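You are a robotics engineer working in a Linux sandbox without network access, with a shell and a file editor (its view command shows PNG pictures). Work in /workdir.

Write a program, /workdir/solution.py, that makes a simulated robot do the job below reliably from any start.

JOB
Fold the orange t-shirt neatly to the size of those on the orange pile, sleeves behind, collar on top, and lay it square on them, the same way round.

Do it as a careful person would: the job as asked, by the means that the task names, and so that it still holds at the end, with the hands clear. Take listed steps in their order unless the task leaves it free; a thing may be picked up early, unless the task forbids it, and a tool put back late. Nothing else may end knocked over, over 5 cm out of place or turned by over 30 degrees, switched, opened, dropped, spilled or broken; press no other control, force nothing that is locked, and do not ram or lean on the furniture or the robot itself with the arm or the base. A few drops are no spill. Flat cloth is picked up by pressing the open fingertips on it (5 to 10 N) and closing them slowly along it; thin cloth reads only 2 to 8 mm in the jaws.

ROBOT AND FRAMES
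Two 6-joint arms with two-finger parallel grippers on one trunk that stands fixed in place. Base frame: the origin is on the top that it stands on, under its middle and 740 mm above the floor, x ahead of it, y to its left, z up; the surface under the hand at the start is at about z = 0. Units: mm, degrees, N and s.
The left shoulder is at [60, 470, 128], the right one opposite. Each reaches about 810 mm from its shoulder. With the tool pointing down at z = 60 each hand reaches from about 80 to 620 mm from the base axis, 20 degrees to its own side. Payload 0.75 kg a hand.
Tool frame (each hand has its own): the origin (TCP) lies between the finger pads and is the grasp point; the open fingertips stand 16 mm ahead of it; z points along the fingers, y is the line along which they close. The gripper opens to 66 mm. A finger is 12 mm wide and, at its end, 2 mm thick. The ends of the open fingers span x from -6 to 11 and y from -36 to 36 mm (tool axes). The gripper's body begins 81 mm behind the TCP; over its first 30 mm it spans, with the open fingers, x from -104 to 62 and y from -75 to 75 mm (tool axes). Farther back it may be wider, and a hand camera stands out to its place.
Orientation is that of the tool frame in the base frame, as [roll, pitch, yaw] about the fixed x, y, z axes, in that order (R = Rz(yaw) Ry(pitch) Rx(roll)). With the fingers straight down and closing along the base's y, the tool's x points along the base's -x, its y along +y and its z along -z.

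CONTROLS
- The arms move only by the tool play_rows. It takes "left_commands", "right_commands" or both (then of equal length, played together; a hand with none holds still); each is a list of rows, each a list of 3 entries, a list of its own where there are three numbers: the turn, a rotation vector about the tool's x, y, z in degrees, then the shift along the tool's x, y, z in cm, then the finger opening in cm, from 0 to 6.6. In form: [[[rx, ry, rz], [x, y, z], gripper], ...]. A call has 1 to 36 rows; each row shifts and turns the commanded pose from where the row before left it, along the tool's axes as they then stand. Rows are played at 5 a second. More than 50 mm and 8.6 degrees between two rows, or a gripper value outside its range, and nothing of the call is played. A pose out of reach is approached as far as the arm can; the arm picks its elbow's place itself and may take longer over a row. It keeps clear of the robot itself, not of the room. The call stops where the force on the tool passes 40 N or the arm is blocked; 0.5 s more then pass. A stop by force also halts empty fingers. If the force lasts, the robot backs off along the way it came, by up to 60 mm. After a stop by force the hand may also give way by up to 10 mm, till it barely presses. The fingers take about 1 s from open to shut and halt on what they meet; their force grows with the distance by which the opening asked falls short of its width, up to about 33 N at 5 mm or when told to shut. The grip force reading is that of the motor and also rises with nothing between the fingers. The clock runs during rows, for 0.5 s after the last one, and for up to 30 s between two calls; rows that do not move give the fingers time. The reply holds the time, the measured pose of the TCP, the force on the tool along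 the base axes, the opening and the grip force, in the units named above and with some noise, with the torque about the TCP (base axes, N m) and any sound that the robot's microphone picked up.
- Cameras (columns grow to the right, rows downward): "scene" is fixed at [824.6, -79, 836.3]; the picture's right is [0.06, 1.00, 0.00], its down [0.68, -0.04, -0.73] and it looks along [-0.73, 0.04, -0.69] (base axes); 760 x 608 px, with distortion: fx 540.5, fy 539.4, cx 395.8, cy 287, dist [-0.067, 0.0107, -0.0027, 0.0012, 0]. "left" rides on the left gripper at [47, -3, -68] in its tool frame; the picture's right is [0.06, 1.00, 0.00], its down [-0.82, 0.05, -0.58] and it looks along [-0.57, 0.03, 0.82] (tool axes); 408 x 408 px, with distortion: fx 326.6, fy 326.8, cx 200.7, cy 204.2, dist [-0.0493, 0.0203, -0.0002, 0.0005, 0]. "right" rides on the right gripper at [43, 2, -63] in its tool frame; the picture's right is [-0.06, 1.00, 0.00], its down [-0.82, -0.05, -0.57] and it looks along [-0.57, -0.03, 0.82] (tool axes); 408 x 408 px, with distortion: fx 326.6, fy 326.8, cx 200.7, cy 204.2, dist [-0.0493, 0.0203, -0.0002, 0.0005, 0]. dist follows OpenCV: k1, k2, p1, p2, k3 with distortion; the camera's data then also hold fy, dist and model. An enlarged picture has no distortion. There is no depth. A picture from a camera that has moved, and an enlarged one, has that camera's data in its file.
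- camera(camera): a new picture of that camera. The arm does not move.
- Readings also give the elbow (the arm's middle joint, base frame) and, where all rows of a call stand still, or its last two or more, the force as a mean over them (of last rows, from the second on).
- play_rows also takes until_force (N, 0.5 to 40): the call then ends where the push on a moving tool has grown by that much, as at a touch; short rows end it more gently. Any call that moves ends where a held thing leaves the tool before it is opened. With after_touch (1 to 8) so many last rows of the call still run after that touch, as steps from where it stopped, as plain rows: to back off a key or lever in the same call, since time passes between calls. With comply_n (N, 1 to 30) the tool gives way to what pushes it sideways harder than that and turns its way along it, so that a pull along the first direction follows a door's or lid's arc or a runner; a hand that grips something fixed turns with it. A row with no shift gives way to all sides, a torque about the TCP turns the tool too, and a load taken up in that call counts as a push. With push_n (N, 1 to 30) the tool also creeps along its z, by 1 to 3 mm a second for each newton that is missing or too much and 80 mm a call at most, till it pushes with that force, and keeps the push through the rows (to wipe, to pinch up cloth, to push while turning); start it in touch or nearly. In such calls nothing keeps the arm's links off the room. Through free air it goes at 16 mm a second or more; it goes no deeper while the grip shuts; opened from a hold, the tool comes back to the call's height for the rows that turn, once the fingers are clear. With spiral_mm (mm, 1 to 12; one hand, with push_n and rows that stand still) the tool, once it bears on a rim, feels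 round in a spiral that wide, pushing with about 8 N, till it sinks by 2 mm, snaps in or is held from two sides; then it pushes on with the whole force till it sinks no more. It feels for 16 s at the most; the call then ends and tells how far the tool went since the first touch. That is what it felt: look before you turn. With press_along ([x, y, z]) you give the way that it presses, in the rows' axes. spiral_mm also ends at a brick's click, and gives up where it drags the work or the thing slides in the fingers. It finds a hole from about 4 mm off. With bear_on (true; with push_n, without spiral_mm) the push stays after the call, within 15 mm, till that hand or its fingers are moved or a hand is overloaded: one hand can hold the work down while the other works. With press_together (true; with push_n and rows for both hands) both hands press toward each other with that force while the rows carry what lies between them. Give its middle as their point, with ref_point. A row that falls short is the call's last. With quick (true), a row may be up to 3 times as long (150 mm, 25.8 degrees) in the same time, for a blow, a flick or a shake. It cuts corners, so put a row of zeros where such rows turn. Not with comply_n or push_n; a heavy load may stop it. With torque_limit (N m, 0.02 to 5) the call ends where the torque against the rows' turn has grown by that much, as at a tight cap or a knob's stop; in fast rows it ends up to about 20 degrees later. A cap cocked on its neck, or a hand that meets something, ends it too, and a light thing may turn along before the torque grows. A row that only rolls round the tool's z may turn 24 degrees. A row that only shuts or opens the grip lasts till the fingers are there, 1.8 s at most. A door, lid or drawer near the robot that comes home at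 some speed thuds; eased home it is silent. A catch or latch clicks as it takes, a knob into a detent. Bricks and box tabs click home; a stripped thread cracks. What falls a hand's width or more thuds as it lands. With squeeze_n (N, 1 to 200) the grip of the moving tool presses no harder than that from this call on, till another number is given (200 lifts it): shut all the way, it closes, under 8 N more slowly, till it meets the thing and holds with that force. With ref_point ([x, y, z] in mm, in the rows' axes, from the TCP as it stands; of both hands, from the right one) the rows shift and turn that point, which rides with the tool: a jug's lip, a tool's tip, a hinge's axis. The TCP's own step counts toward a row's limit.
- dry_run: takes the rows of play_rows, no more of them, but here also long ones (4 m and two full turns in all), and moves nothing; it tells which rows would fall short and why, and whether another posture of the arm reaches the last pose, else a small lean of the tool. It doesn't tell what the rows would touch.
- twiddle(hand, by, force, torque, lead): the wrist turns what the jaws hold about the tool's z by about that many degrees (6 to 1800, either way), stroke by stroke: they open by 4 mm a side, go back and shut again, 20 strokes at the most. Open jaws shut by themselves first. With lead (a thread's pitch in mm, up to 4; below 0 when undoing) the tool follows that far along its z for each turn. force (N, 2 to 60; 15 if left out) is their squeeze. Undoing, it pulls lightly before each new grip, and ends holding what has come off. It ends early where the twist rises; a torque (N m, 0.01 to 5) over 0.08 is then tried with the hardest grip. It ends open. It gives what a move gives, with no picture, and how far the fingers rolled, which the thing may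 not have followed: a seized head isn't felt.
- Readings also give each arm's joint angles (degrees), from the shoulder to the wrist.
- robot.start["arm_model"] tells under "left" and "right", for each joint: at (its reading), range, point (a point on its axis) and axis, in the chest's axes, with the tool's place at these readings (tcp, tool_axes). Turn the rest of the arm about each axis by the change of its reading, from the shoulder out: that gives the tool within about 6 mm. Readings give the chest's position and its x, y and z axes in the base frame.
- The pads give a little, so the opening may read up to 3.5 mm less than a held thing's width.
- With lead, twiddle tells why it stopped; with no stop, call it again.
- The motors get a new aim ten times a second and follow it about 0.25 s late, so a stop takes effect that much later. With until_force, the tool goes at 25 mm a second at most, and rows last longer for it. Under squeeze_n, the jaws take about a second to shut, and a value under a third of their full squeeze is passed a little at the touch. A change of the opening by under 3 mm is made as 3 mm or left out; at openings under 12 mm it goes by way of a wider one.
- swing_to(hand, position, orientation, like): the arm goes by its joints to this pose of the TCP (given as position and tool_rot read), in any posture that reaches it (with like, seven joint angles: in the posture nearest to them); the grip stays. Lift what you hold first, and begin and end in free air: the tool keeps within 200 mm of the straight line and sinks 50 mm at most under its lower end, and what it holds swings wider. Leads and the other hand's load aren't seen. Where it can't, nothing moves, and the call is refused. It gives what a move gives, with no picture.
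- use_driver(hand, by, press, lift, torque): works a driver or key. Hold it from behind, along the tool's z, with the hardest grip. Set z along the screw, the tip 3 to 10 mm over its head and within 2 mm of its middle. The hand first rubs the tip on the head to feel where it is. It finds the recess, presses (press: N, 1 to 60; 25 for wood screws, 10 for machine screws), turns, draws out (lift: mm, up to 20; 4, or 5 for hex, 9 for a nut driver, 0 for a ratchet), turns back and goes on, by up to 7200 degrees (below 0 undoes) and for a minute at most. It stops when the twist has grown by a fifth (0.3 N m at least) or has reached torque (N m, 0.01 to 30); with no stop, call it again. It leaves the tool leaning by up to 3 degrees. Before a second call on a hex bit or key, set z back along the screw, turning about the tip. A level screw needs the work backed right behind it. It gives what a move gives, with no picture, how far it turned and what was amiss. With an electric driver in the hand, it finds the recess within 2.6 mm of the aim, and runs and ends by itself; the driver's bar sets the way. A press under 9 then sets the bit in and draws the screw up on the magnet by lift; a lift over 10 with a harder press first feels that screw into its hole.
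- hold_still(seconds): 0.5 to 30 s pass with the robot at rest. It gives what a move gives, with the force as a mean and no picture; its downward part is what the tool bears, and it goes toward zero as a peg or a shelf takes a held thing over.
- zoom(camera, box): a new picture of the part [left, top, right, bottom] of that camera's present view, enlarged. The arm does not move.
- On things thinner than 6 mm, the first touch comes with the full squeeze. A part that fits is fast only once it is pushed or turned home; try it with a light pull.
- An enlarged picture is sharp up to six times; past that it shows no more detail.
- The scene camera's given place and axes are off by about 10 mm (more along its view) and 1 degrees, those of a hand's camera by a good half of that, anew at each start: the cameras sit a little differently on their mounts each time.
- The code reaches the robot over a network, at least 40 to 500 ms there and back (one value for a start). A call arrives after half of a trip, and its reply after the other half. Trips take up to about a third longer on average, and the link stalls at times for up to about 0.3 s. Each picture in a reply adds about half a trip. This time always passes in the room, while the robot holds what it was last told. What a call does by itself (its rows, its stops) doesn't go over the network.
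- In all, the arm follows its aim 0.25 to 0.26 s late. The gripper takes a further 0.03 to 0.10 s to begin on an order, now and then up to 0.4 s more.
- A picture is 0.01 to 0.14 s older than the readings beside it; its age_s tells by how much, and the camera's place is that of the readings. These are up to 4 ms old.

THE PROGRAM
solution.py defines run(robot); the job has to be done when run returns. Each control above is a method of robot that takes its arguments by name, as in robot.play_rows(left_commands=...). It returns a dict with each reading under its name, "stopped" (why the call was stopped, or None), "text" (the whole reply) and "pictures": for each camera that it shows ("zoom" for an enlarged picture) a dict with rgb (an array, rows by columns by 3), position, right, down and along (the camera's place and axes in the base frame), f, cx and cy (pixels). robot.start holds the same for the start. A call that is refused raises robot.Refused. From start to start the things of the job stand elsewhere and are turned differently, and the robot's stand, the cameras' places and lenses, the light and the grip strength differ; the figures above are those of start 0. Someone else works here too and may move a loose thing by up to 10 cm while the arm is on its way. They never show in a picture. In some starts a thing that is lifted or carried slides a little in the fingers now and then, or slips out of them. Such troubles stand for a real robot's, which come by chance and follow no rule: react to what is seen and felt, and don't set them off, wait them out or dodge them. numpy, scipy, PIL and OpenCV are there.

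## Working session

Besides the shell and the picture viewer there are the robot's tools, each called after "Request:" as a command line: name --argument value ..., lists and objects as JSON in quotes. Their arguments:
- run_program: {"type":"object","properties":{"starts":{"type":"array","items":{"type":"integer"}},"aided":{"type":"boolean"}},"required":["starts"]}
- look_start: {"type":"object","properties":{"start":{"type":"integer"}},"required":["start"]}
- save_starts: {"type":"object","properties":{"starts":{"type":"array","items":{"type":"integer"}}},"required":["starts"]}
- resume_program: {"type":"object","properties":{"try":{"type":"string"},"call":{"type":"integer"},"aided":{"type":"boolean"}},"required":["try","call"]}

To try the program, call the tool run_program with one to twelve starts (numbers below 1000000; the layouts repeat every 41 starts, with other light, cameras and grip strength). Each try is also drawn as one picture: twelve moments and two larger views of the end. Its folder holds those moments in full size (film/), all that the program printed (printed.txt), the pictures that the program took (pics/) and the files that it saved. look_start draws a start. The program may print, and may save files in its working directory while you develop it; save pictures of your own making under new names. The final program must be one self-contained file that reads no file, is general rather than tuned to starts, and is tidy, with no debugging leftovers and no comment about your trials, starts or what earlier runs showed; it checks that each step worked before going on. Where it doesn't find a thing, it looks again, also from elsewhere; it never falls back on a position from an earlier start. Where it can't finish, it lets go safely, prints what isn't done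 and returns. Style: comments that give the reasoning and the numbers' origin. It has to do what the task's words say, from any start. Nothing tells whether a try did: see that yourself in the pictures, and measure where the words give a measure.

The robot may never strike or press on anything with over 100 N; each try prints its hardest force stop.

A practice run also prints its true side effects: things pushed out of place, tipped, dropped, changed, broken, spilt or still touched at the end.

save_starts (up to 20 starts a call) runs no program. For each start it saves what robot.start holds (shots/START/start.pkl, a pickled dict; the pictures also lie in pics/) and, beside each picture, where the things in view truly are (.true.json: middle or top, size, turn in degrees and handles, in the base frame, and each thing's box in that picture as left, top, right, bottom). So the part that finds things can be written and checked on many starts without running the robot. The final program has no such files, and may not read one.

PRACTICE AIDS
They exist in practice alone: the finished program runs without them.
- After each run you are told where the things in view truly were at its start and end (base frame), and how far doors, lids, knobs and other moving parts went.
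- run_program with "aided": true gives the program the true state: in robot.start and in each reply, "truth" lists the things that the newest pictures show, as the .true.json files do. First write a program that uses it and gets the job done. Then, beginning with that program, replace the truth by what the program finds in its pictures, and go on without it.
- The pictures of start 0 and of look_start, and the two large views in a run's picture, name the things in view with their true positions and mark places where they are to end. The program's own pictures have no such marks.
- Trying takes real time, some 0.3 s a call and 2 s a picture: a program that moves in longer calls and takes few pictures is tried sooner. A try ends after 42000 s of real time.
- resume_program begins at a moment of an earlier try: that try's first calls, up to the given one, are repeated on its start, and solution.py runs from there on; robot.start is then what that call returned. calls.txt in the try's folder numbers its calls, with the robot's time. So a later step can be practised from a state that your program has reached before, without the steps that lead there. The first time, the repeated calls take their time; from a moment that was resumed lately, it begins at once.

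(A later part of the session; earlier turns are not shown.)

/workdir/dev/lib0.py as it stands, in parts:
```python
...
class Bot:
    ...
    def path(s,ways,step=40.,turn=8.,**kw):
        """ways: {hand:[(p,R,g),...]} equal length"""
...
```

Request:
run_program --starts '[8]' --aided true

```text
start 8: the program ran to its end; ended at 30 s after 20 calls; force stops 0; side effects: club tee is still touched; picture: runs/003_start8/film.png
truly, at the start (base frame, mm): orange t-shirt middle [238.0, -16.0, 28.0], its own corners (two of the hem, then the upper outer ends) [[301.0, -33.0, 2.0], [272.0, 54.0, 2.0], [241.0, 81.0, 1.0], [283.0, -98.0, 1.0]], the middle of its top edge [138.0, 3.0, 2.0], 20% lying open; folded orange t-shirt middle [309.0, 410.0, 31.0], turned 102.0 degrees; folded orange t-shirt middle [307.0, 412.0, 10.0], turned 99.0 degrees
truly, at the end (base frame, mm): orange t-shirt middle [304.0, -41.0, 402.0], its own corners (two of the hem, then the upper outer ends) [[348.0, -58.0, 325.0], [334.0, -17.0, 402.0], [276.0, 31.0, 341.0], [291.0, -98.0, 206.0]], the middle of its top edge [311.0, -24.0, 314.0], 10% lying open
e: 0.1
left_joint angles: [72.6, 40.0, 0.0, 66.8, -2.8, 71.2, 22.5]
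left_elbow: [132.2, 241.9, 318.9]
right_position: [292.9, -199.1, 352.9]
right_tool_rot: [-179.2, -7.8, -151.7]
right_force: [0.3, 0.8, 0.6]
right_wrist_torque: [-0.04, 0.04, -0.02]
right_width: 66.0
right_finger_force: 0.1
right_joint angles: [48.3, 11.7, 0.0, 50.2, 2.4, 125.7, 21.1]
right_elbow: [139.0, -381.0, 410.0]
left joints allow a turn about the tool's z of: [190.0, -150.0]
chest position: [0.1, -0.0, 127.9]
chest axes: [[1.0, 0.0, 0.0], [0.0, 1.0, 0.0], [0.0, 0.0, 1.0]]
stopped in row 4 (left hand): the force on the tool changed by as much as was asked; the commanded pose now lies on the row's line, as far along as the tool got
shut t 18.4 stop None
    left [228.6 -35.   34.6] err [-0.1  0.5  1.3] rerr [0.2 0.  0. ] F [-1.3, 4.8, -0.1] w 11.5 31.7
    right [ 292.9 -199.1  352.9] err [ -7.1  50.9 -47.1] rerr [  0.6  -2.3 -11.6] F [-0.2, -0.1, 0.7] w 66.0 0.0
clock: 18.4
left_position: [228.6, -35.0, 34.6]
left_tool_rot: [178.2, 2.7, 129.1]
left_force: [-1.3, 4.8, -0.1]
left_mean force: [-0.24, 1.5, 0.81]
left_wrist_torque: [-0.08, 0.03, 0.03]
left_width: 11.5
left_finger_force: 31.7
left_joint angles: [72.5, 40.0, 0.0, 66.6, -2.8, 71.6, 22.5]
left_elbow: [132.1, 243.1, 320.1]
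right_position: [292.9, -199.1, 352.9]
right_tool_rot: [-179.2, -7.8, -151.7]
right_force: [-0.2, -0.1, 0.7]
right_mean force: [0.22, 0.44, 0.6]
right_wrist_torque: [-0.04, -0.05, -0.06]
right_width: 66.0
right_finger_force: 0.0
right_joint angles: [48.2, 11.7, 0.0, 50.2, 2.4, 125.7, 21.1]
right_elbow: [139.0, -381.0, 410.0]
left joints allow a turn about the tool's z of: [190.0, -150.0]
chest position: [0.1, -0.0, 127.9]
chest axes: [[1.0, 0.0, 0.0], [0.0, 1.0, 0.0], [0.0, 0.0, 1.0]]
lift t 20.7 stop None
    left [279.4  -9.1 241.4] err [-20.6  -9.1 -58.6] rerr [-0.1  0.   0.3] F [-2.1, 5.0, -0.9] w 11.5 31.6
    right [ 292.9 -199.1  352.8] err [ -7.1  50.9 -47.2] rerr [  0.6  -2.3 -11.6] F [0.3, 0.0, 0.9] w 66.0 0.0
lift t 24.7 stop None
    left [285.5  -7.9 490.4] err [-14.5  -7.9 -69.6] rerr [0.5 0.8 0.7] F [2.9, -7.5, 5.1] w 11.3 30.9
    right [ 292.9 -199.1  352.8] err [ -7.1  50.9 -47.2] rerr [  0.5  -2.2 -11.6] F [0.1, 0.3, 0.2] w 66.0 0.1
look t 29.5 stop None
    left [285.   -8.1 490.3] err [-15.   -8.1 -69.7] rerr [0.4 0.6 0.7] F [4.0, -6.4, 5.3] w 11.3 30.8
    right [ 229.7 -283.6  201.5] err [-20.3  66.4 -48.5] rerr [  0.8  -2.6 -11.1] F [2.1, 2.2, 2.2] w 66.0 0.0
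real 195.09777092933655
```

```bash
cd /workdir; ls
```

```text
dev
pics
runs
shots
solution.py
start0
```

```bash
cd /workdir/runs/003_start8; ls . pics film; cat calls.txt; head -c 7000 printed.txt
```

```text
.:
calls.txt
film
film.png
pics
printed.txt
solution.py

film:
00_0s.png
01_5s.png
02_5s.png
03_7s.png
04_15s.png
05_15s.png
06_21s.png
07_21s.png
08_21s.png
09_25s.png
10_25s.png
11_30s.png

pics:
000_left.json
000_left.png
000_right.json
000_right.png
000_scene.json
000_scene.png
006_left.json
006_left.png
007_right.json
007_right.png
008_scene.json
008_scene.png
009_zoom.json
009_zoom.png
010_zoom.json
010_zoom.png
014_left.json
014_left.png
018_scene.json
018_scene.png
019_left.json
019_left.png
021_scene.json
021_scene.png
023_right.json
023_right.png
1 1.9 s play_rows
2 3.1 s play_rows
3 4.3 s play_rows
4 5.4 s play_rows
5 6.1 s camera
6 6.8 s camera
7 7.5 s camera
8 8.2 s zoom
9 8.9 s zoom
10 12.2 s play_rows
11 14.8 s play_rows
12 15.3 s camera
13 18.4 s play_rows
14 20.7 s play_rows
15 21.1 s camera
16 21.7 s camera
17 24.7 s play_rows
18 25.3 s camera
19 29.5 s play_rows
20 29.9 s camera
dict_keys(['stopped', 'text', 'clock', 'left_position', 'left_tool_rot', 'left_force', 'left_wrist_torque', 'left_width', 'left_finger_force', 'left_joint angles', 'left_elbow', 'right_position', 'right_tool_rot', 'right_force', 'right_wrist_torque', 'right_width', 'right_finger_force', 'right_joint angles', 'right_elbow', 'chest position', 'chest axes', 'truth', 'pictures', 'arm_model'])
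[{'name': 'orange t-shirt', 'centre': [238.0, -16.0, 28.0], 'corners': [[121.0, 31.0, 7.0], [235.0, -116.0, 38.0], [330.0, -93.0, 13.0], [252.0, 95.0, 11.0]], 'top_z': 73.0, 'own_corners': [[301.0, -33.0, 2.0], [272.0, 54.0, 2.0], [241.0, 81.0, 1.0], [283.0, -98.0, 1.0]], 'lies_open': 0.2, 'neck': [138.0, 3.0, 2.0]}, {'name': 'folded orange t-shirt', 'centre': [309.0, 410.0, 31.0], 'size': [189.0, 229.0, 21.0], 'yaw': 102.0, 'tilt': 0, 'foot_top_z': [21.0, 42.0]}, {'name': 'folded orange t-shirt', 'centre': [307.0, 412.0, 10.0], 'size': [189.0, 229.0, 21.0], 'yaw': 99.0, 'tilt': 0, 'foot_top_z': [-2.0, 22.0]}]
up t 1.9 stop None
    left [301.3 228.  359.4] err [  1.3 -22.  -40.6] rerr [-0.7 -2.4  9.8] F [-5.3, 4.1, -6.1] w 66.0 0.0
    right [ 293.2 -198.5  350.4] err [ -6.8  51.5 -49.6] rerr [  0.1  -2.  -11.5] F [-1.1, 0.0, -4.9] w 66.0 0.1
clock: 1.9
left_position: [301.3, 228.0, 359.4]
left_tool_rot: [179.2, -7.6, 149.9]
left_force: [-5.3, 4.1, -6.1]
left_wrist_torque: [-0.03, -0.06, 0.1]
left_width: 66.0
left_finger_force: 0.0
left_joint angles: [44.4, 8.5, 0.0, 53.4, 1.4, 125.7, 14.9]
left_elbow: [134.0, 398.1, 415.9]
left hand out of reach, approached as far as the arm can: row 5 (row 5: joint 5 at its end (1 is at the shoulder); short by 15.0 mm and 3.0 degrees)
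right_position: [293.2, -198.5, 350.4]
right_tool_rot: [-179.0, -8.3, -151.7]
right_force: [-1.1, 0.0, -4.9]
right_wrist_torque: [0.05, -0.03, -0.07]
right_width: 66.0
right_finger_force: 0.1
right_joint angles: [48.3, 11.9, 0.0, 50.6, 2.4, 125.7, 21.1]
right_elbow: [139.9, -379.8, 409.0]
right hand out of reach, approached as far as the arm can: row 5 (row 5: joint 5 at its end (1 is at the shoulder); short by 29.0 mm and 5.0 degrees)
left joints allow a turn about the tool's z of: [190.0, -160.0]
right joints allow a turn about the tool's z of: [150.0, -190.0]
chest position: [0.1, -0.0, 127.9]
chest axes: [[1.0, 0.0, 0.0], [0.0, 1.0, 0.0], [0.0, 0.0, 1.0]]
dict_keys(['stopped', 'text', 'clock', 'left_position', 'left_tool_rot', 'left_force', 'left_wrist_torque', 'left_width', 'left_finger_force', 'left_joint angles', 'left_elbow', 'left hand out of reach, approached as far as the arm can', 'right_position', 'right_tool_rot', 'right_force', 'right_wrist_torque', 'right_width', 'right_finger_force', 'right_joint angles', 'right_elbow', 'right hand out of reach, approached as far as the arm can', "left joints allow a turn about the tool's z of", "right joints allow a turn about the tool's z of", 'chest position', 'chest axes', 'truth', 'pictures']) dict_keys([])
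still t 3.1 stop None
    left [301.2 228.1 359.8] err [  1.2 -21.9 -40.2] rerr [-0.7 -2.4  9.8] F [-5.3, 4.3, -5.9] w 66.0 0.1
    right [ 293.1 -198.6  350.7] err [ -6.9  51.4 -49.3] rerr [  0.3  -2.  -11.6] F [0.1, 0.3, -5.0] w 66.0 0.1
still t 4.3 stop None
    left [301.3 228.1 359.9] err [  1.3 -21.9 -40.1] rerr [-0.7 -2.4  9.8] F [-3.9, 4.1, -5.2] w 66.0 0.0
    right [ 293.1 -198.7  351. ] err [ -6.9  51.3 -49. ] rerr [  0.3  -2.  -11.6] F [-0.3, -1.2, -3.9] w 66.0 0.1
still t 5.4 stop None
    left [301.6 228.2 359.9] err [  1.6 -21.8 -40.1] rerr [-0.7 -2.4  9.8] F [-4.8, 4.0, -5.8] w 66.0 0.0
    right [ 293.1 -198.7  351.3] err [ -6.9  51.3 -48.7] rerr [  0.3  -2.1 -11.6] F [-0.1, 0.8, -3.7] w 66.0 0.0
0.97 times; it has an f, cx and cy of its own {'position': array([267.8, 244.1, 433.7]), 'right': array([0.4502, 0.8927, 0.0206]), 'down': array([ 0.7873, -0.4077,  0.4626]), 'along': array([ 0.4213, -0.192 , -0.8863]), 'f': 317.7, 'cx': 200.8, 'cy': 204.0, 'age_s': 0.032, 'rgb': (408, 408, 3)}
2.02 times; it has an f, cx and cy of its own {'position': array([267.8, 244.1, 433.7]), 'right': array([0.4502, 0.8927, 0.0205]), 'down': array([ 0.7873, -0.4077,  0.4627]), 'along': array([ 0.4214, -0.1921, -0.8863]), 'f': 660.3, 'cx': 205.4, 'cy': 314.3, 'age_s': 0.049, 'rgb': (408, 408, 3)}
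over t 12.2 stop None
    left [225.3 -28.1  61.5] err [ 57.3 -37.1 -38.5] rerr [-0.1 -2.4  9.2] F [-2.8, 8.4, -0.5] w 66.0 0.1
    right [ 292.9 -199.   352.6] err [ -7.1  51.  -47.4] rerr [  0.5  -2.2 -11.6] F [-0.1, 0.9, -1.6] w 66.0 0.1
STOP stopped in row 4 (left hand): the force on the tool changed by as much as was asked; the commanded pose now lies on the row's line, as far along as the tool got
touch t 14.8 stop stopped in row 4 (left hand): the force on the tool changed by as much as was asked; the commanded pose now lies on the row's line, as far along as the tool got
    left [228.7 -35.5  33.3] err [0. 0. 0.] rerr [0. 0. 0.] F [0.1, -1.7, 1.5] w 66.0 0.1
    right [ 292.9 -199.1  352.9] err [ -7.1  50.9 -47.1] rerr [  0.6  -2.3 -11.6] F [0.3, 0.8, 0.6] w 66.0 0.1
clock: 14.8
left_position: [228.7, -35.5, 33.3]
left_tool_rot: [178.3, 2.9, 129.1]
left_force: [0.1, -1.7, 1.5]
left_wrist_torque: [-0.03, -0.05, -0.02]
left_width: 66.0
left_finger_force: 0.1
left_joint angles: [72.6, 40.0, 0.0, 66.8, -2.8, 71.2, 22.5]
left_elbow: [132.2, 241.9, 318.9]
right_position: [292.9, -199.1, 352.9]
right_tool_rot: [-179.2, -7.8, -151.7]
right_force: [0.3, 0.8, 0.6]
right_wrist_torque: [-0.04, 0.04, -0.02]
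right_width: 66.0
right_finger_force: 0.1
right_joint angles: [48.3, 11.7, 0.0, 50.2, 2.4, 125.7, 21.1]
right_elbow: [139.0, -381.0, 410.0]
left joints allow a turn about the tool's z of: [190.0, -150.0]
chest position: [0.1, -0.0, 127.9]
chest axes: [[1.0, 0.0, 0.0], [0.0, 1.0, 0.0], [0.0, 0.0, 1.0]]
stopped in row 4 (left hand): the force on the tool changed by as much as was asked; the commanded pose now lies on the row's line, as far along as the tool got
shut t 18.4 stop None
    left [228.6 -35.   34.6] err [-0.1  0.5  1.3] rerr [0.2 0.  0. ] F [-1.3, 4.8, -0.1] w 11.5 31.7
    right [ 292.9 -199.1  352.9] err [ -7.1  50.9 -47.1] rerr [  0.6  -2.3 -11.6] F [-0.2, -0.1, 0.7] w 66.0 0.0
clock: 18.4
left_position: [228.6, -35.0, 34.6]
left_tool_rot: [178.2, 2.7, 129.1]
left_force: [-1.3, 4.8, -0.1]
left_mean force: [-0.24, 1.5, 0.81]
left_wrist_torque: [-0.08, 0.03, 0.03]
left_width: 11.5
left_finger_force: 31.7
left_joint angles: [72.5, 40.0, 0.0, 66.6, -2.8, 71.6, 22.5]
left_elbow: [132.1, 243.1, 320.1]
right_position: [292.9, -199.1, 352.9]
right_tool_rot: [-179.2, -7.8, -151.7]
right_force: [-0.2, -0.1, 0.7]
right_mean force: [0.22, 0.44, 0.6]
right_wrist_torque: [-0.04, -0.05, -0.06]
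right_width: 66.0
right_finger_force: 0.0
right_joint angles: [48.2, 11.7, 0.0, 50.2, 2.4, 125.7, 21.1]
right_elbow: [139.0, -381.0, 410.0]
left joints allow a turn about the tool's z of: [190.0, -150.0]
chest position: [0.1, -0.0, 127.9]
chest axes: [[1.0, 0.0, 0.0], [0.0, 1.0, 0.0]
```

View /workdir/runs/003_start8/film.png

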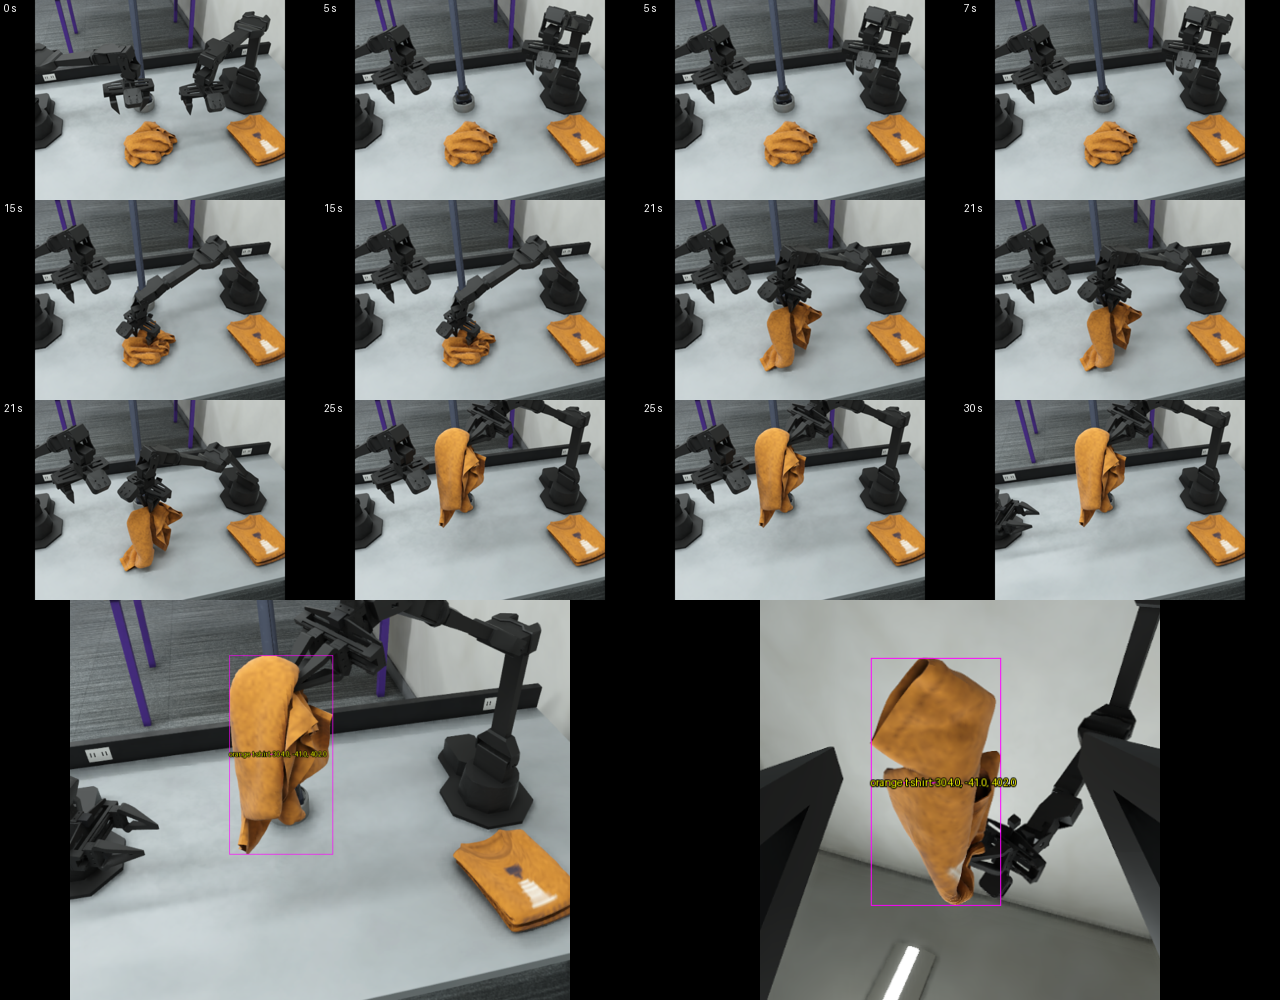

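```bash
cd /workdir/dev; cat > vis0.py <<'E'
import numpy as np, cv2
def project(c,P):
    P=np.asarray(P,float); d=P-c['position']
    z=d@c['along']; x=d@c['right']/z; y=d@c['down']/z
    r2=x*x+y*y; ok=(z>1)&(r2<1.5)
    if 'dist' in c:
        k1,k2,p1,p2,k3=c['dist']; k=1+k1*r2+k2*r2*r2
        x,y=x*k+2*p1*x*y+p2*(r2+2*x*x),y*k+p1*(r2+2*y*y)+2*p2*x*y
    return np.stack([np.where(ok,c['f']*x+c['cx'],-1e4),np.where(ok,c.get('fy',c['f'])*y+c['cy'],-1e4)],-1)
def top(c,z=0,x=(-200,900),y=(-800,800),s=2.):
    X,Y=np.meshgrid(np.arange(x[1],x[0],-s),np.arange(y[1],y[0],-s),indexing='ij')
    uv=project(c,np.stack([X,Y,np.full_like(X,z)],-1)).astype(np.float32)
    return cv2.remap(c['rgb'],uv[...,0],uv[...,1],cv2.INTER_LINEAR)
def grid(im,x=(-200,900),y=(-800,800),s=2.,step=100,lab=True):
    im=im.copy(); o=im.copy()
    for v in range(int(np.ceil(x[0]/step))*step,int(x[1])+1,step):
        r=int((x[1]-v)/s); cv2.line(o,(0,r),(im.shape[1],r),(0,0,255),1)
    for v in range(int(np.ceil(y[0]/step))*step,int(y[1])+1,step):
        r=int((y[1]-v)/s); cv2.line(o,(r,0),(r,im.shape[0]),(0,0,255),1)
    im=cv2.addWeighted(im,.75,o,.25,0)
    if lab:
        for v in range(int(np.ceil(x[0]/step))*step,int(x[1])+1,step): cv2.putText(im,str(v),(0,int((x[1]-v)/s)),0,.35,(255,0,0),1)
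        for v in range(int(np.ceil(y[0]/step))*step,int(y[1])+1,step): cv2.putText(im,str(v),(int((y[1]-v)/s),10),0,.35,(255,0,0),1)
    return im
def load(path):
    import json
    c=json.load(open(path[:-4]+'.json'))
    for k in ('position','right','down','along'): c[k]=np.array(c[k],float)
    c['rgb']=cv2.imread(path)[...,::-1].copy(); return c
def save(path,im): cv2.imwrite(path,im[...,::-1])
def tile(ims,n):
    h=max(i.shape[0] for i in ims); w=max(i.shape[1] for i in ims)
    M=np.zeros(((len(ims)+n-1)//n*h,n*w,3),np.uint8)
    for k,i in enumerate(ims): M[k//n*h:k//n*h+i.shape[0],k%n*w:k%n*w+i.shape[1]]=i
    return M
E
python3 -c "
from vis0 import *
ims=[]
for i in range(40):
    t=top(load(f'../shots/{i}/pics/000_scene.png'),s=5)
    for h in ('left','right'):
        u=top(load(f'../shots/{i}/pics/000_{h}.png'),s=5); m=t.sum(2)==0; t[m]=u[m]
    t=grid(t,s=5,step=200); cv2.putText(t,str(i),(30,30),0,.7,(255,255,0),2); ims.append(t)
save('/tmp/m.png',tile(ims,6))
"
```

```text
(no output)
```

View /tmp/m.png

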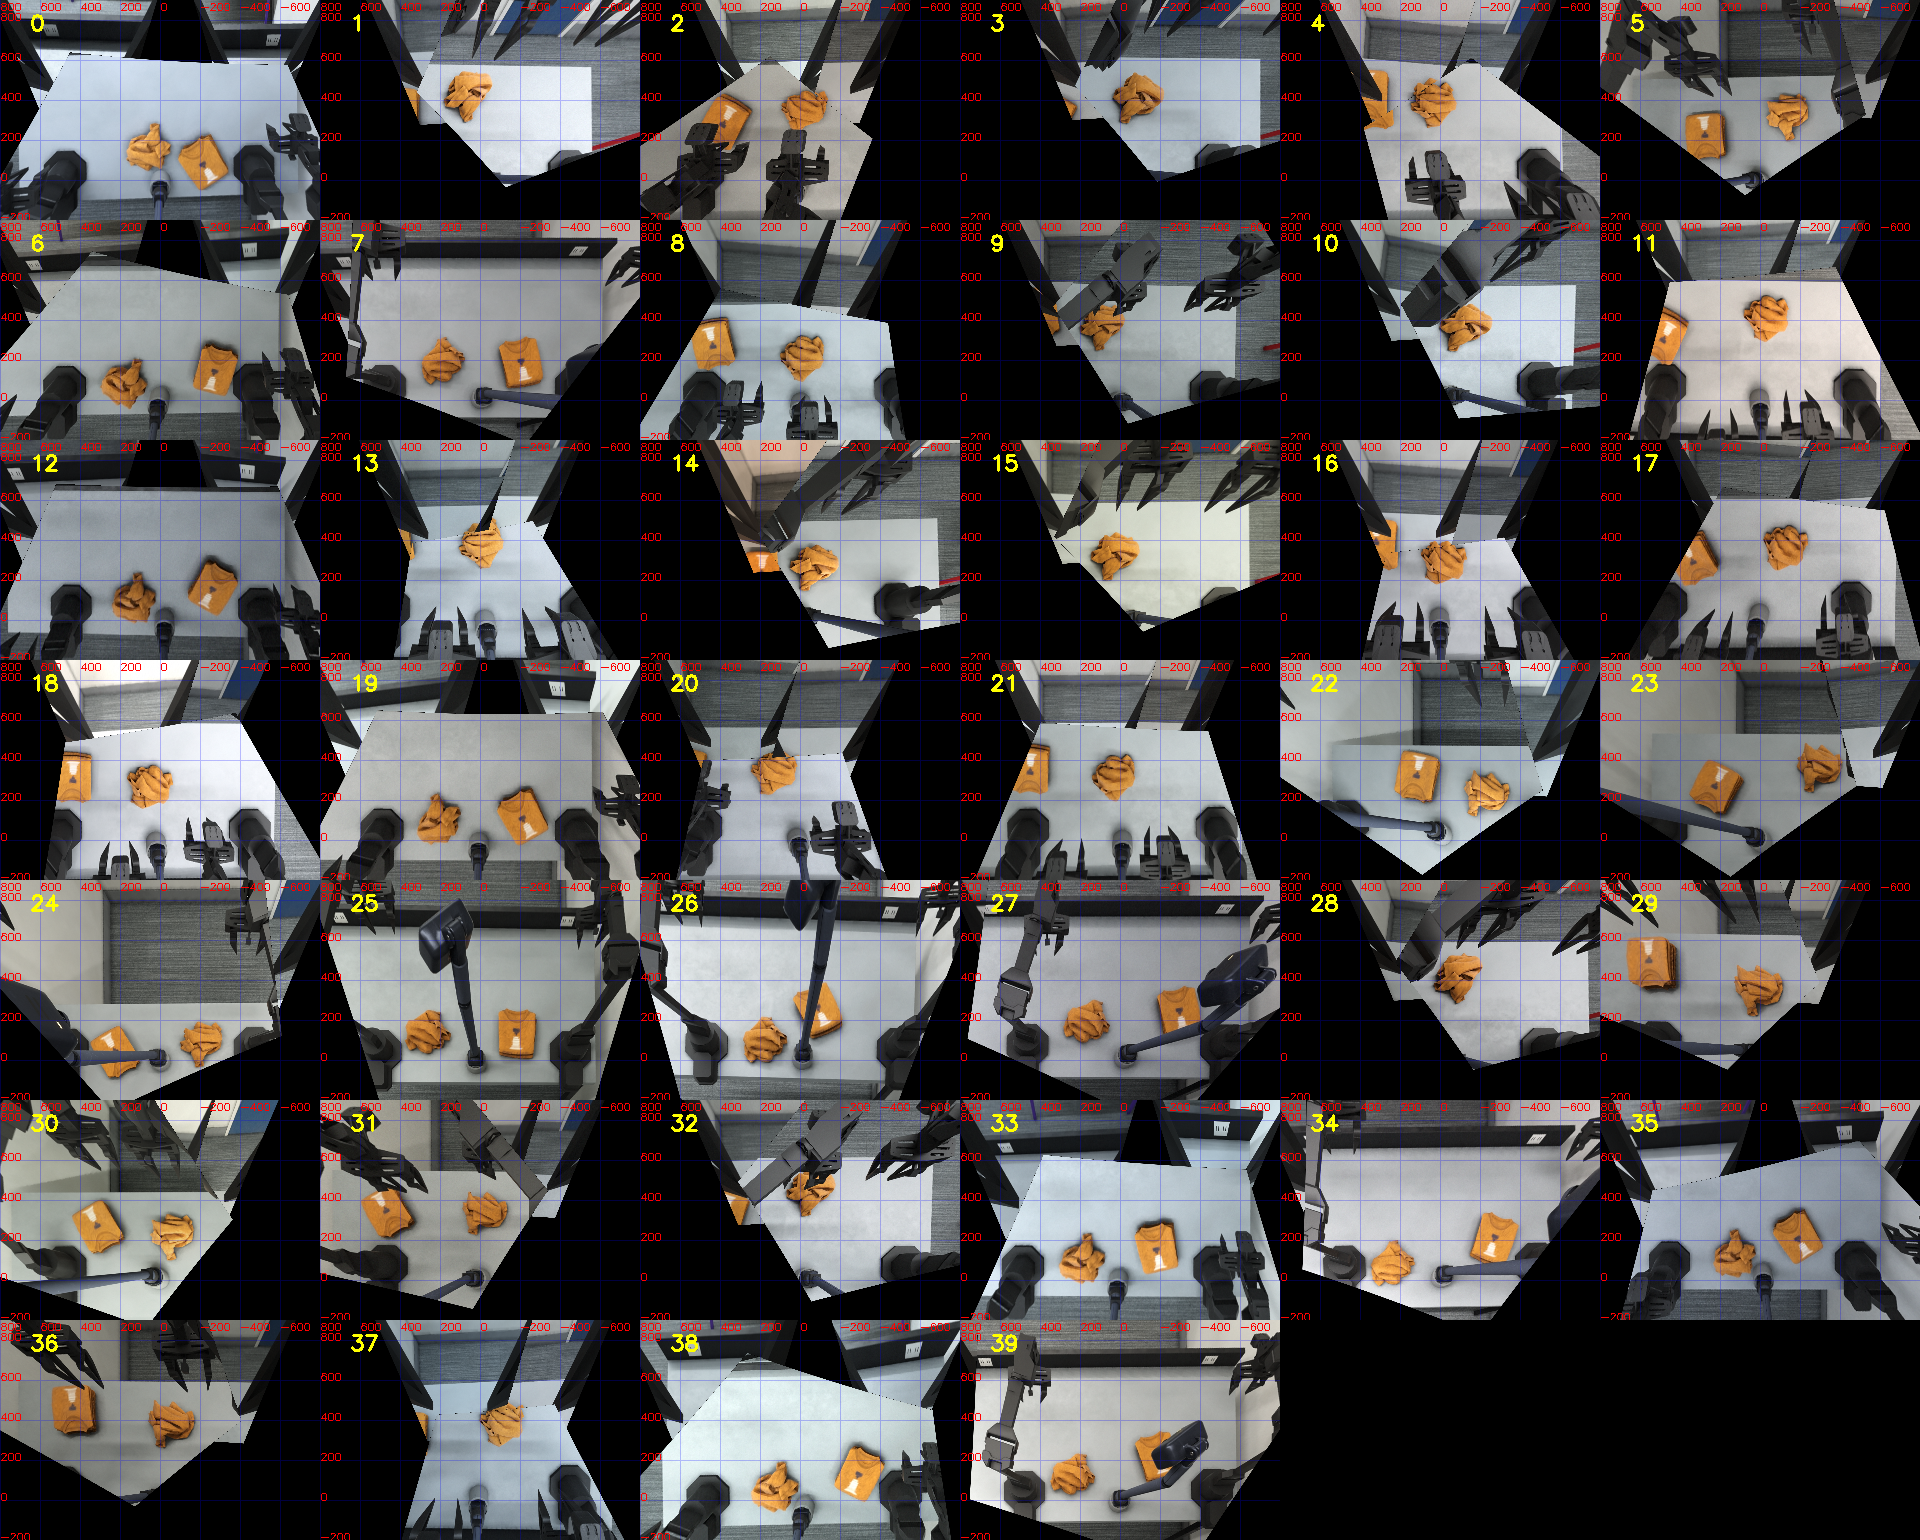

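```bash
cd /workdir/dev; cat > lib0.py <<'E'
import numpy as np, cv2, pickle, time
from scipy.spatial.transform import Rotation as Rot
H=('left','right')
SH={'left':np.array([60.,470,128]),'right':np.array([60.,-470,128])}
def rpy(v): return Rot.from_euler('xyz',v,degrees=True).as_matrix()
def Rz(a): a=np.radians(a); c,s=np.cos(a),np.sin(a); return np.array([[c,-s,0],[s,c,0],[0,0,1]])
def Ry(a): a=np.radians(a); c,s=np.cos(a),np.sin(a); return np.array([[c,0,s],[0,1,0],[-s,0,c]])
def wrap(a): return (a+180)%360-180
def down(yaw=0.,lean=0.,lean_dir=None):
    d=np.radians(yaw if lean_dir is None else lean_dir)
    ax=np.array([np.sin(d),-np.cos(d),0])
    return Rot.from_rotvec(ax*np.radians(lean)).as_matrix()@Rz(yaw)@np.diag([-1.,1,-1])
def radial(h,p): return np.degrees(np.arctan2(p[1]-SH[h][1],p[0]-SH[h][0]))
LO=np.array([-175,-104,2,-175,-105,-175.]);HI=np.array([175,70,178,175,126,175.])
def ik(h,p,R,near=None):
    w=np.array(p,float)-199.7*R[:,2]-SH[h]; r=np.hypot(w[0],w[1]); d=np.linalg.norm(w)
    if d>605: return None
    psi=np.degrees(np.arctan2(w[1],w[0])); a,b=305.9,300.
    up=np.degrees(np.arctan2(r,w[2])-np.arccos((a*a+d*d-b*b)/(2*a*d))); bend=180-np.degrees(np.arccos((a*a+b*b-d*d)/(2*a*b)))
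    M=(Rz(psi)@Ry(up+bend)).T@R
    B=np.degrees(np.arccos(np.clip(M[2,2],-1,1))); A=np.degrees(np.arctan2(M[1,2],M[0,2])); C=np.degrees(np.arctan2(M[2,1],-M[2,0]))
    qs=[np.array([psi,up-11.2,bend+11.2,A,B,C]),np.array([psi,up-11.2,bend+11.2,wrap(A+180),-B,wrap(C+180)])]
    if near is None: near=np.array([0,0,0,0,60,0])
    return min(qs,key=lambda q:abs(q[3]-near[3])+abs(q[4]-near[4]))
def margin(q): return -99 if q is None else min((q-LO).min(),(HI-q).min())
def fk(h,q):
    up=q[1]+11.2; fo=q[1]+q[2]; Z=Rz(q[0])
    R=Z@Ry(fo)@Rz(q[3])@Ry(q[4])@Rz(q[5])
    return SH[h]+Z@(305.9*Ry(up)[:,2]+300*Ry(fo)[:,2])+199.7*R[:,2],R
def joints(r,h):
    q=np.array(r[h+'_joint angles'],float)[[0,1,3,4,5,6]]
    return q*([-1,1,1,-1,1,-1] if h=='left' else 1)
def easy(h,p,roll=0.,lean0=0.):
    """radial lean just enough"""
    for lean in np.arange(lean0,150,2.):
        a=radial(h,p); R=down(a+roll,lean,a); q=ik(h,p,R)
        if margin(q)>5 and q[2]>40: return R
    raise RuntimeError('unreachable %s %s'%(h,p))
class Bot:
    def __init__(s,robot):
        s.r=robot; s.last=robot.start; s.t=time.time(); s.c=s.last['clock']
        s.g={h:s.last[h+'_width']/10 for h in H}
        for h in H: s.g[h]=6.6 if s.g[h]>6 else (0 if s.last[h+'_finger_force']>5 else s.g[h])
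        s.aim={h:s.pose(h) for h in H}
    def pose(s,h): return np.array(s.last[h+'_position'],float),rpy(s.last[h+'_tool_rot'])
    def show(s,tag='',hs=H):
        r=s.last
        print(tag,'t',r['clock'],'dsim %.1f dreal %.1f'%(r['clock']-s.c,time.time()-s.t)); s.t=time.time(); s.c=r['clock']
        for h in hs:
            p,R=s.pose(h)
            print('   ',h,p,'err',np.round(p-s.aim[h][0],1),'rerr',np.round(Rot.from_matrix(R@s.aim[h][1].T).as_rotvec(degrees=True),1),'F',r[h+'_force'],'w',r[h+'_width'],r[h+'_finger_force'])
    def shirt(s):
        for t in s.last.get('truth',[]):
            if t['name']=='orange t-shirt': return t
    def path(s,ways,step=45.,turn=8.,**kw):
        rows={h:[] for h in ways}; cur={h:s.pose(h) for h in ways}
        for k in range(len(next(iter(ways.values())))):
            n=1;seg={}
            for h in ways:
                p,R,g=ways[h][k]
                p=cur[h][0] if p is None else np.array(p,float); R=cur[h][1] if R is None else R
                if g is not None: s.g[h]=g
                rv=Rot.from_matrix(cur[h][1].T@R).as_rotvec(degrees=True)
                n=max(n,int(np.ceil(np.linalg.norm(p-cur[h][0])/step-1e-6)),int(np.ceil(np.linalg.norm(rv)/turn-1e-6)))
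                seg[h]=(p,R,rv)
            for h in ways:
                p,R,rv=seg[h]; dp=(p-cur[h][0])/n; pc,Rc=cur[h]
                for i in range(n):
                    rows[h].append([(rv/n).tolist(),(Rc.T@dp/10).tolist(),float(s.g[h])])
                    Rc=Rc@Rot.from_rotvec(rv/n,degrees=True).as_matrix(); pc=pc+dp
                cur[h]=(p,R); s.aim[h]=cur[h]
        N=len(next(iter(rows.values())))
        for i in range(0,N,36):
            s.last=s.r.play_rows(**{h+'_commands':rows[h][i:i+36] for h in ways},**kw)
            for k in s.last:
                if 'reach' in k or 'short' in k: print('!!',k,s.last[k])
            if s.last['stopped']:
                print('STOP',s.last['stopped'][:90]); break
        return s.last
    def go(s,h,p=None,R=None,g=None,**kw): return s.path({h:[(p,R,g)]},**kw)
    def both(s,l,r,**kw): return s.path({'left':[l],'right':[r]},**kw)
    def pic(s,c):
        s.last=s.r.camera(camera=c); return s.last['pictures'][c]
E
cat > t.py <<'E'
from lib0 import *
for i in range(3):
    s=pickle.load(open(f'../shots/{i}/start.pkl','rb'))
    for h in H:
        q=joints(s,h); p,R=fk(h,q); print(q,ik(h,s[h+'_position'],rpy(s[h+'_tool_rot'])).round(1),(p-s[h+'_position']).round(1),Rot.from_matrix(R@rpy(s[h+'_tool_rot']).T).as_rotvec(degrees=True).round(1))
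for z in (300,400,500,600,700,750):
    for p in ([300,0,z],[300,200,z]):
        try: print(p,ik('left',p,easy('left',p)).round(0),np.degrees(np.arccos(-easy('left',p)[2,2])).round())
        except Exception as e: print(e)
E
python3 t.py
cat > e2.py <<'E'
def pinch(b,h,xy,R,zlow=5):
    b.go(h,[xy[0],xy[1],90],R,6.6); b.show('over',[h])
    b.go(h,[xy[0],xy[1],32],R,6.6); b.show('near',[h])
    b.go(h,[xy[0],xy[1],-5],R,step=5,until_force=4); b.show('touch',[h])
    b.pic(h)
    rows=[[[0,0,0],[0,0,0],6.6]]*2+[[[0,0,0],[0,0,0],g] for g in np.linspace(6.6,0,9)[1:].tolist()]+[[[0,0,0],[0,0,0],0]]
    b.last=b.r.play_rows(**{h+'_commands':rows},push_n=6); b.g[h]=0; b.show('shut',[h]); print(b.last['text'].split('\n')[-1])
def run(robot):
    b=Bot(robot); t=b.shirt(); print(t)
    b.both(([330,330,280],down(-20),None),([330,-330,280],down(20),None)); b.show('up')
    xy=np.array(t['own_corners'][3][:2]); xy=xy+.15*(np.array(t['centre'][:2])-xy)
    h='right'
    pinch(b,h,xy,down(radial(h,xy)))
    p=np.array([380,-100,250.]); b.go(h,p,easy(h,p)); b.show('lift',[h]); b.pic('scene'); print(b.shirt())
    p=np.array([330,-130,720.]); b.go(h,p,easy(h,p)); b.show('lift',[h]); b.pic('scene'); print(b.shirt())
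E
cat lib0.py e2.py > ../solution.py
```

```text
[-18.7 -12.3  91.6  -0.  101.7 -18.6] [-18.7 -12.2  91.6  -0.  101.7 -18.7] [-0.2  0.1  0.3] [ 0.  -0.1 -0.1]
[ 0.1 -3.7 99.3 -0.1 85.5  0. ] [ 0.  -3.7 99.4 -0.1 85.4  0.1] [-0.1  0.3  0.1] [0.  0.1 0.1]
[-51.5  14.5  70.5  -0.1  96.3 -51.2] [-51.6  14.5  70.6  -0.1  96.2 -51.3] [0.2 0.2 0.7] [-0. -0. -0.]
[5.230e+01 1.990e+01 5.710e+01 1.000e-01 1.043e+02 5.190e+01] [ 52.4  19.9  57.2   0.  104.2  52. ] [ 0.  -0.2  0.3] [0.  0.1 0. ]
[-52.1  17.6  66.1  -0.1  97.6 -51.7] [-52.1  17.6  66.   -0.1  97.6 -51.7] [-0.4  0.3 -0.4] [ 0.1  0.1 -0. ]
[5.230e+01 1.970e+01 5.770e+01 1.000e-01 1.039e+02 5.180e+01] [5.230e+01 1.970e+01 5.770e+01 1.000e-01 1.038e+02 5.190e+01] [-0.4  0.1 -0.2] [-0.1  0.1  0.1]
[300, 0, 300] [-63.  25.  42.   0.  92.  -0.] 20.0
[300, 200, 300] [-48.   2.  74.   0. 104.   0.] 0.0
[300, 0, 400] [-63.  16.  43.  -0.  81.   0.] 40.0
[300, 200, 400] [-48.   6.  47.  -0. 118.   0.] 8.0
[300, 0, 500] [-63.  10.  42.  -0.  65.   0.] 62.0
[300, 200, 500] [-48.  -1.  40.  -0. 105.  -0.] 36.0
[300, 0, 600] [-63.   8.  40.   0.  45.  -0.] 86.0
[300, 200, 600] [-48.  -9.  44.  -0.  80.   0.] 66.0
[300, 0, 700] [-63.  12.  41.  -0.   3.   0.] 124.0
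[300, 200, 700] [-48. -11.  44.  -0.  53.   0.] 94.0
unreachable left [300, 0, 750]
[300, 200, 750] [-48.  -9.  41.  -0.  40.   0.] 108.0
```

Request:
run_program --starts '[11]' --aided true

```text
start 11: the program crashed; ended at 14 s after 8 calls; force stops 0; side effects: club tee is still touched; picture: runs/004_start11/film.png
truly, at the start (base frame, mm): orange t-shirt middle [423.0, -30.0, 28.0], its own corners (two of the hem, then the upper outer ends) [[484.0, -54.0, 2.0], [464.0, 36.0, 2.0], [437.0, 66.0, 1.0], [459.0, -116.0, 1.0]], the middle of its top edge [326.0, 0.0, 2.0], 21% lying open; folded orange t-shirt middle [316.0, 475.0, 31.0], turned 63.0 degrees; folded orange t-shirt middle [323.0, 476.0, 10.0], turned 61.0 degrees
truly, at the end (base frame, mm): orange t-shirt middle [376.0, -109.0, 137.0], its own corners (two of the hem, then the upper outer ends) [[422.0, -72.0, 56.0], [350.0, -55.0, 40.0], [303.0, -122.0, 1.0], [382.0, -110.0, 221.0]], the middle of its top edge [396.0, -113.0, 19.0], 13% lying open; folded orange t-shirt middle [316.0, 475.0, 31.0], turned 63.0 degrees; folded orange t-shirt middle [323.0, 476.0, 10.0], turned 61.0 degrees
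9.0, -116.0, 1.0]], 'lies_open': 0.21, 'neck': [326.0, 0.0, 2.0]}
up t 1.8 dsim 1.8 dreal 1.2
    left [331.7 329.1 278.1] err [ 1.7 -0.9 -1.9] rerr [-0.5  0.2  0.2] F [4.7, -3.4, 2.7] w 66.1 0.1
    right [ 331.7 -330.6  280.1] err [ 1.7 -0.6  0.1] rerr [ 0.7  0.1 -0.2] F [4.7, 2.4, 3.1] w 66.1 0.0
over t 4.0 dsim 2.2 dreal 1.4
    right [ 450.5 -107.    89.8] err [-3.1 -3.9 -0.2] rerr [-0.4 -0.1 -0.3] F [-7.0, -8.0, -1.5] w 66.1 0.0
near t 5.1 dsim 1.1 dreal 5.9
    right [ 458.4 -100.5   35.6] err [4.8 2.6 3.6] rerr [ 0.1 -0.5 -0.1] F [0.7, -0.1, 2.8] w 66.1 0.0
STOP stopped in row 6 (right hand): the force on the tool changed by as much as was asked; the 
touch t 6.9 dsim 1.8 dreal 27.6
    right [ 456.9 -100.9   22.3] err [ 3.3  2.2 27.3] rerr [ 0.4 -0.4  0. ] F [-3.7, -4.1, 1.0] w 66.1 0.0
shut t 11.7 dsim 4.8 dreal 85.8
    right [455.4 -93.4  21.4] err [ 1.8  9.7 26.4] rerr [ 1.6 -1.1  0.4] F [-2.2, -1.3, 8.9] w 8.1 29.6
chest axes: [[1.0, 0.0, 0.0001], [0.0, 1.0, 0.0], [-0.0001, 0.0, 1.0]]
lift t 13.6 dsim 1.9 dreal 26.5
    right [ 385.7 -103.7  233.8] err [  5.7  -3.7 -16.2] rerr [-1.9  1.  -0.6] F [-1.6, -3.0, -4.2] w 7.8 29.2
{'name': 'orange t-shirt', 'centre': [376.0, -108.0, 137.0], 'corners': [[277.0, -149.0, 54.0], [382.0, -191.0, 20.0], [458.0, -44.0, 123.0], [343.0, -30.0, 79.0]], 'top_z': 256.0, 'own_corners': [[421.0, -68.0, 56.0], [360.0, -58.0, 44.0], [301.0, -107.0, 1.0], [382.0, -110.0, 221.0]], 'lies_open': 0.13, 'neck': [397.0, -115.0, 20.0]}
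Traceback (most recent call last):
  File "solution.py", line 98, in run
    p=np.array([330,-130,720.]); b.go(h,p,easy(h,p)); b.show('lift',[h]); b.pic('scene'); print(b.shirt())
                                 ~~~~^^^^^^^^^^^^^^^
  File "solution.py", line 80, in go
    def go(s,h,p=None,R=None,g=None,**kw): return s.path({h:[(p,R,g)]},**kw)
                                                  ~~~~~~^^^^^^^^^^^^^^^^^^^^
  File "solution.py", line 56, in path
    rows={h:[] for h in ways}; cur={h:s.pose(h) for h in ways}
                                      ~~~~~~^^^
  File "solution.py", line 45, in pose
    def pose(s,h): return np.array(s.last[h+'_position'],float),rpy(s.last[h+'_tool_rot'])
                                   ~~~~~~^^^^^^^^^^^^^^^
KeyError: 'right_position'
```

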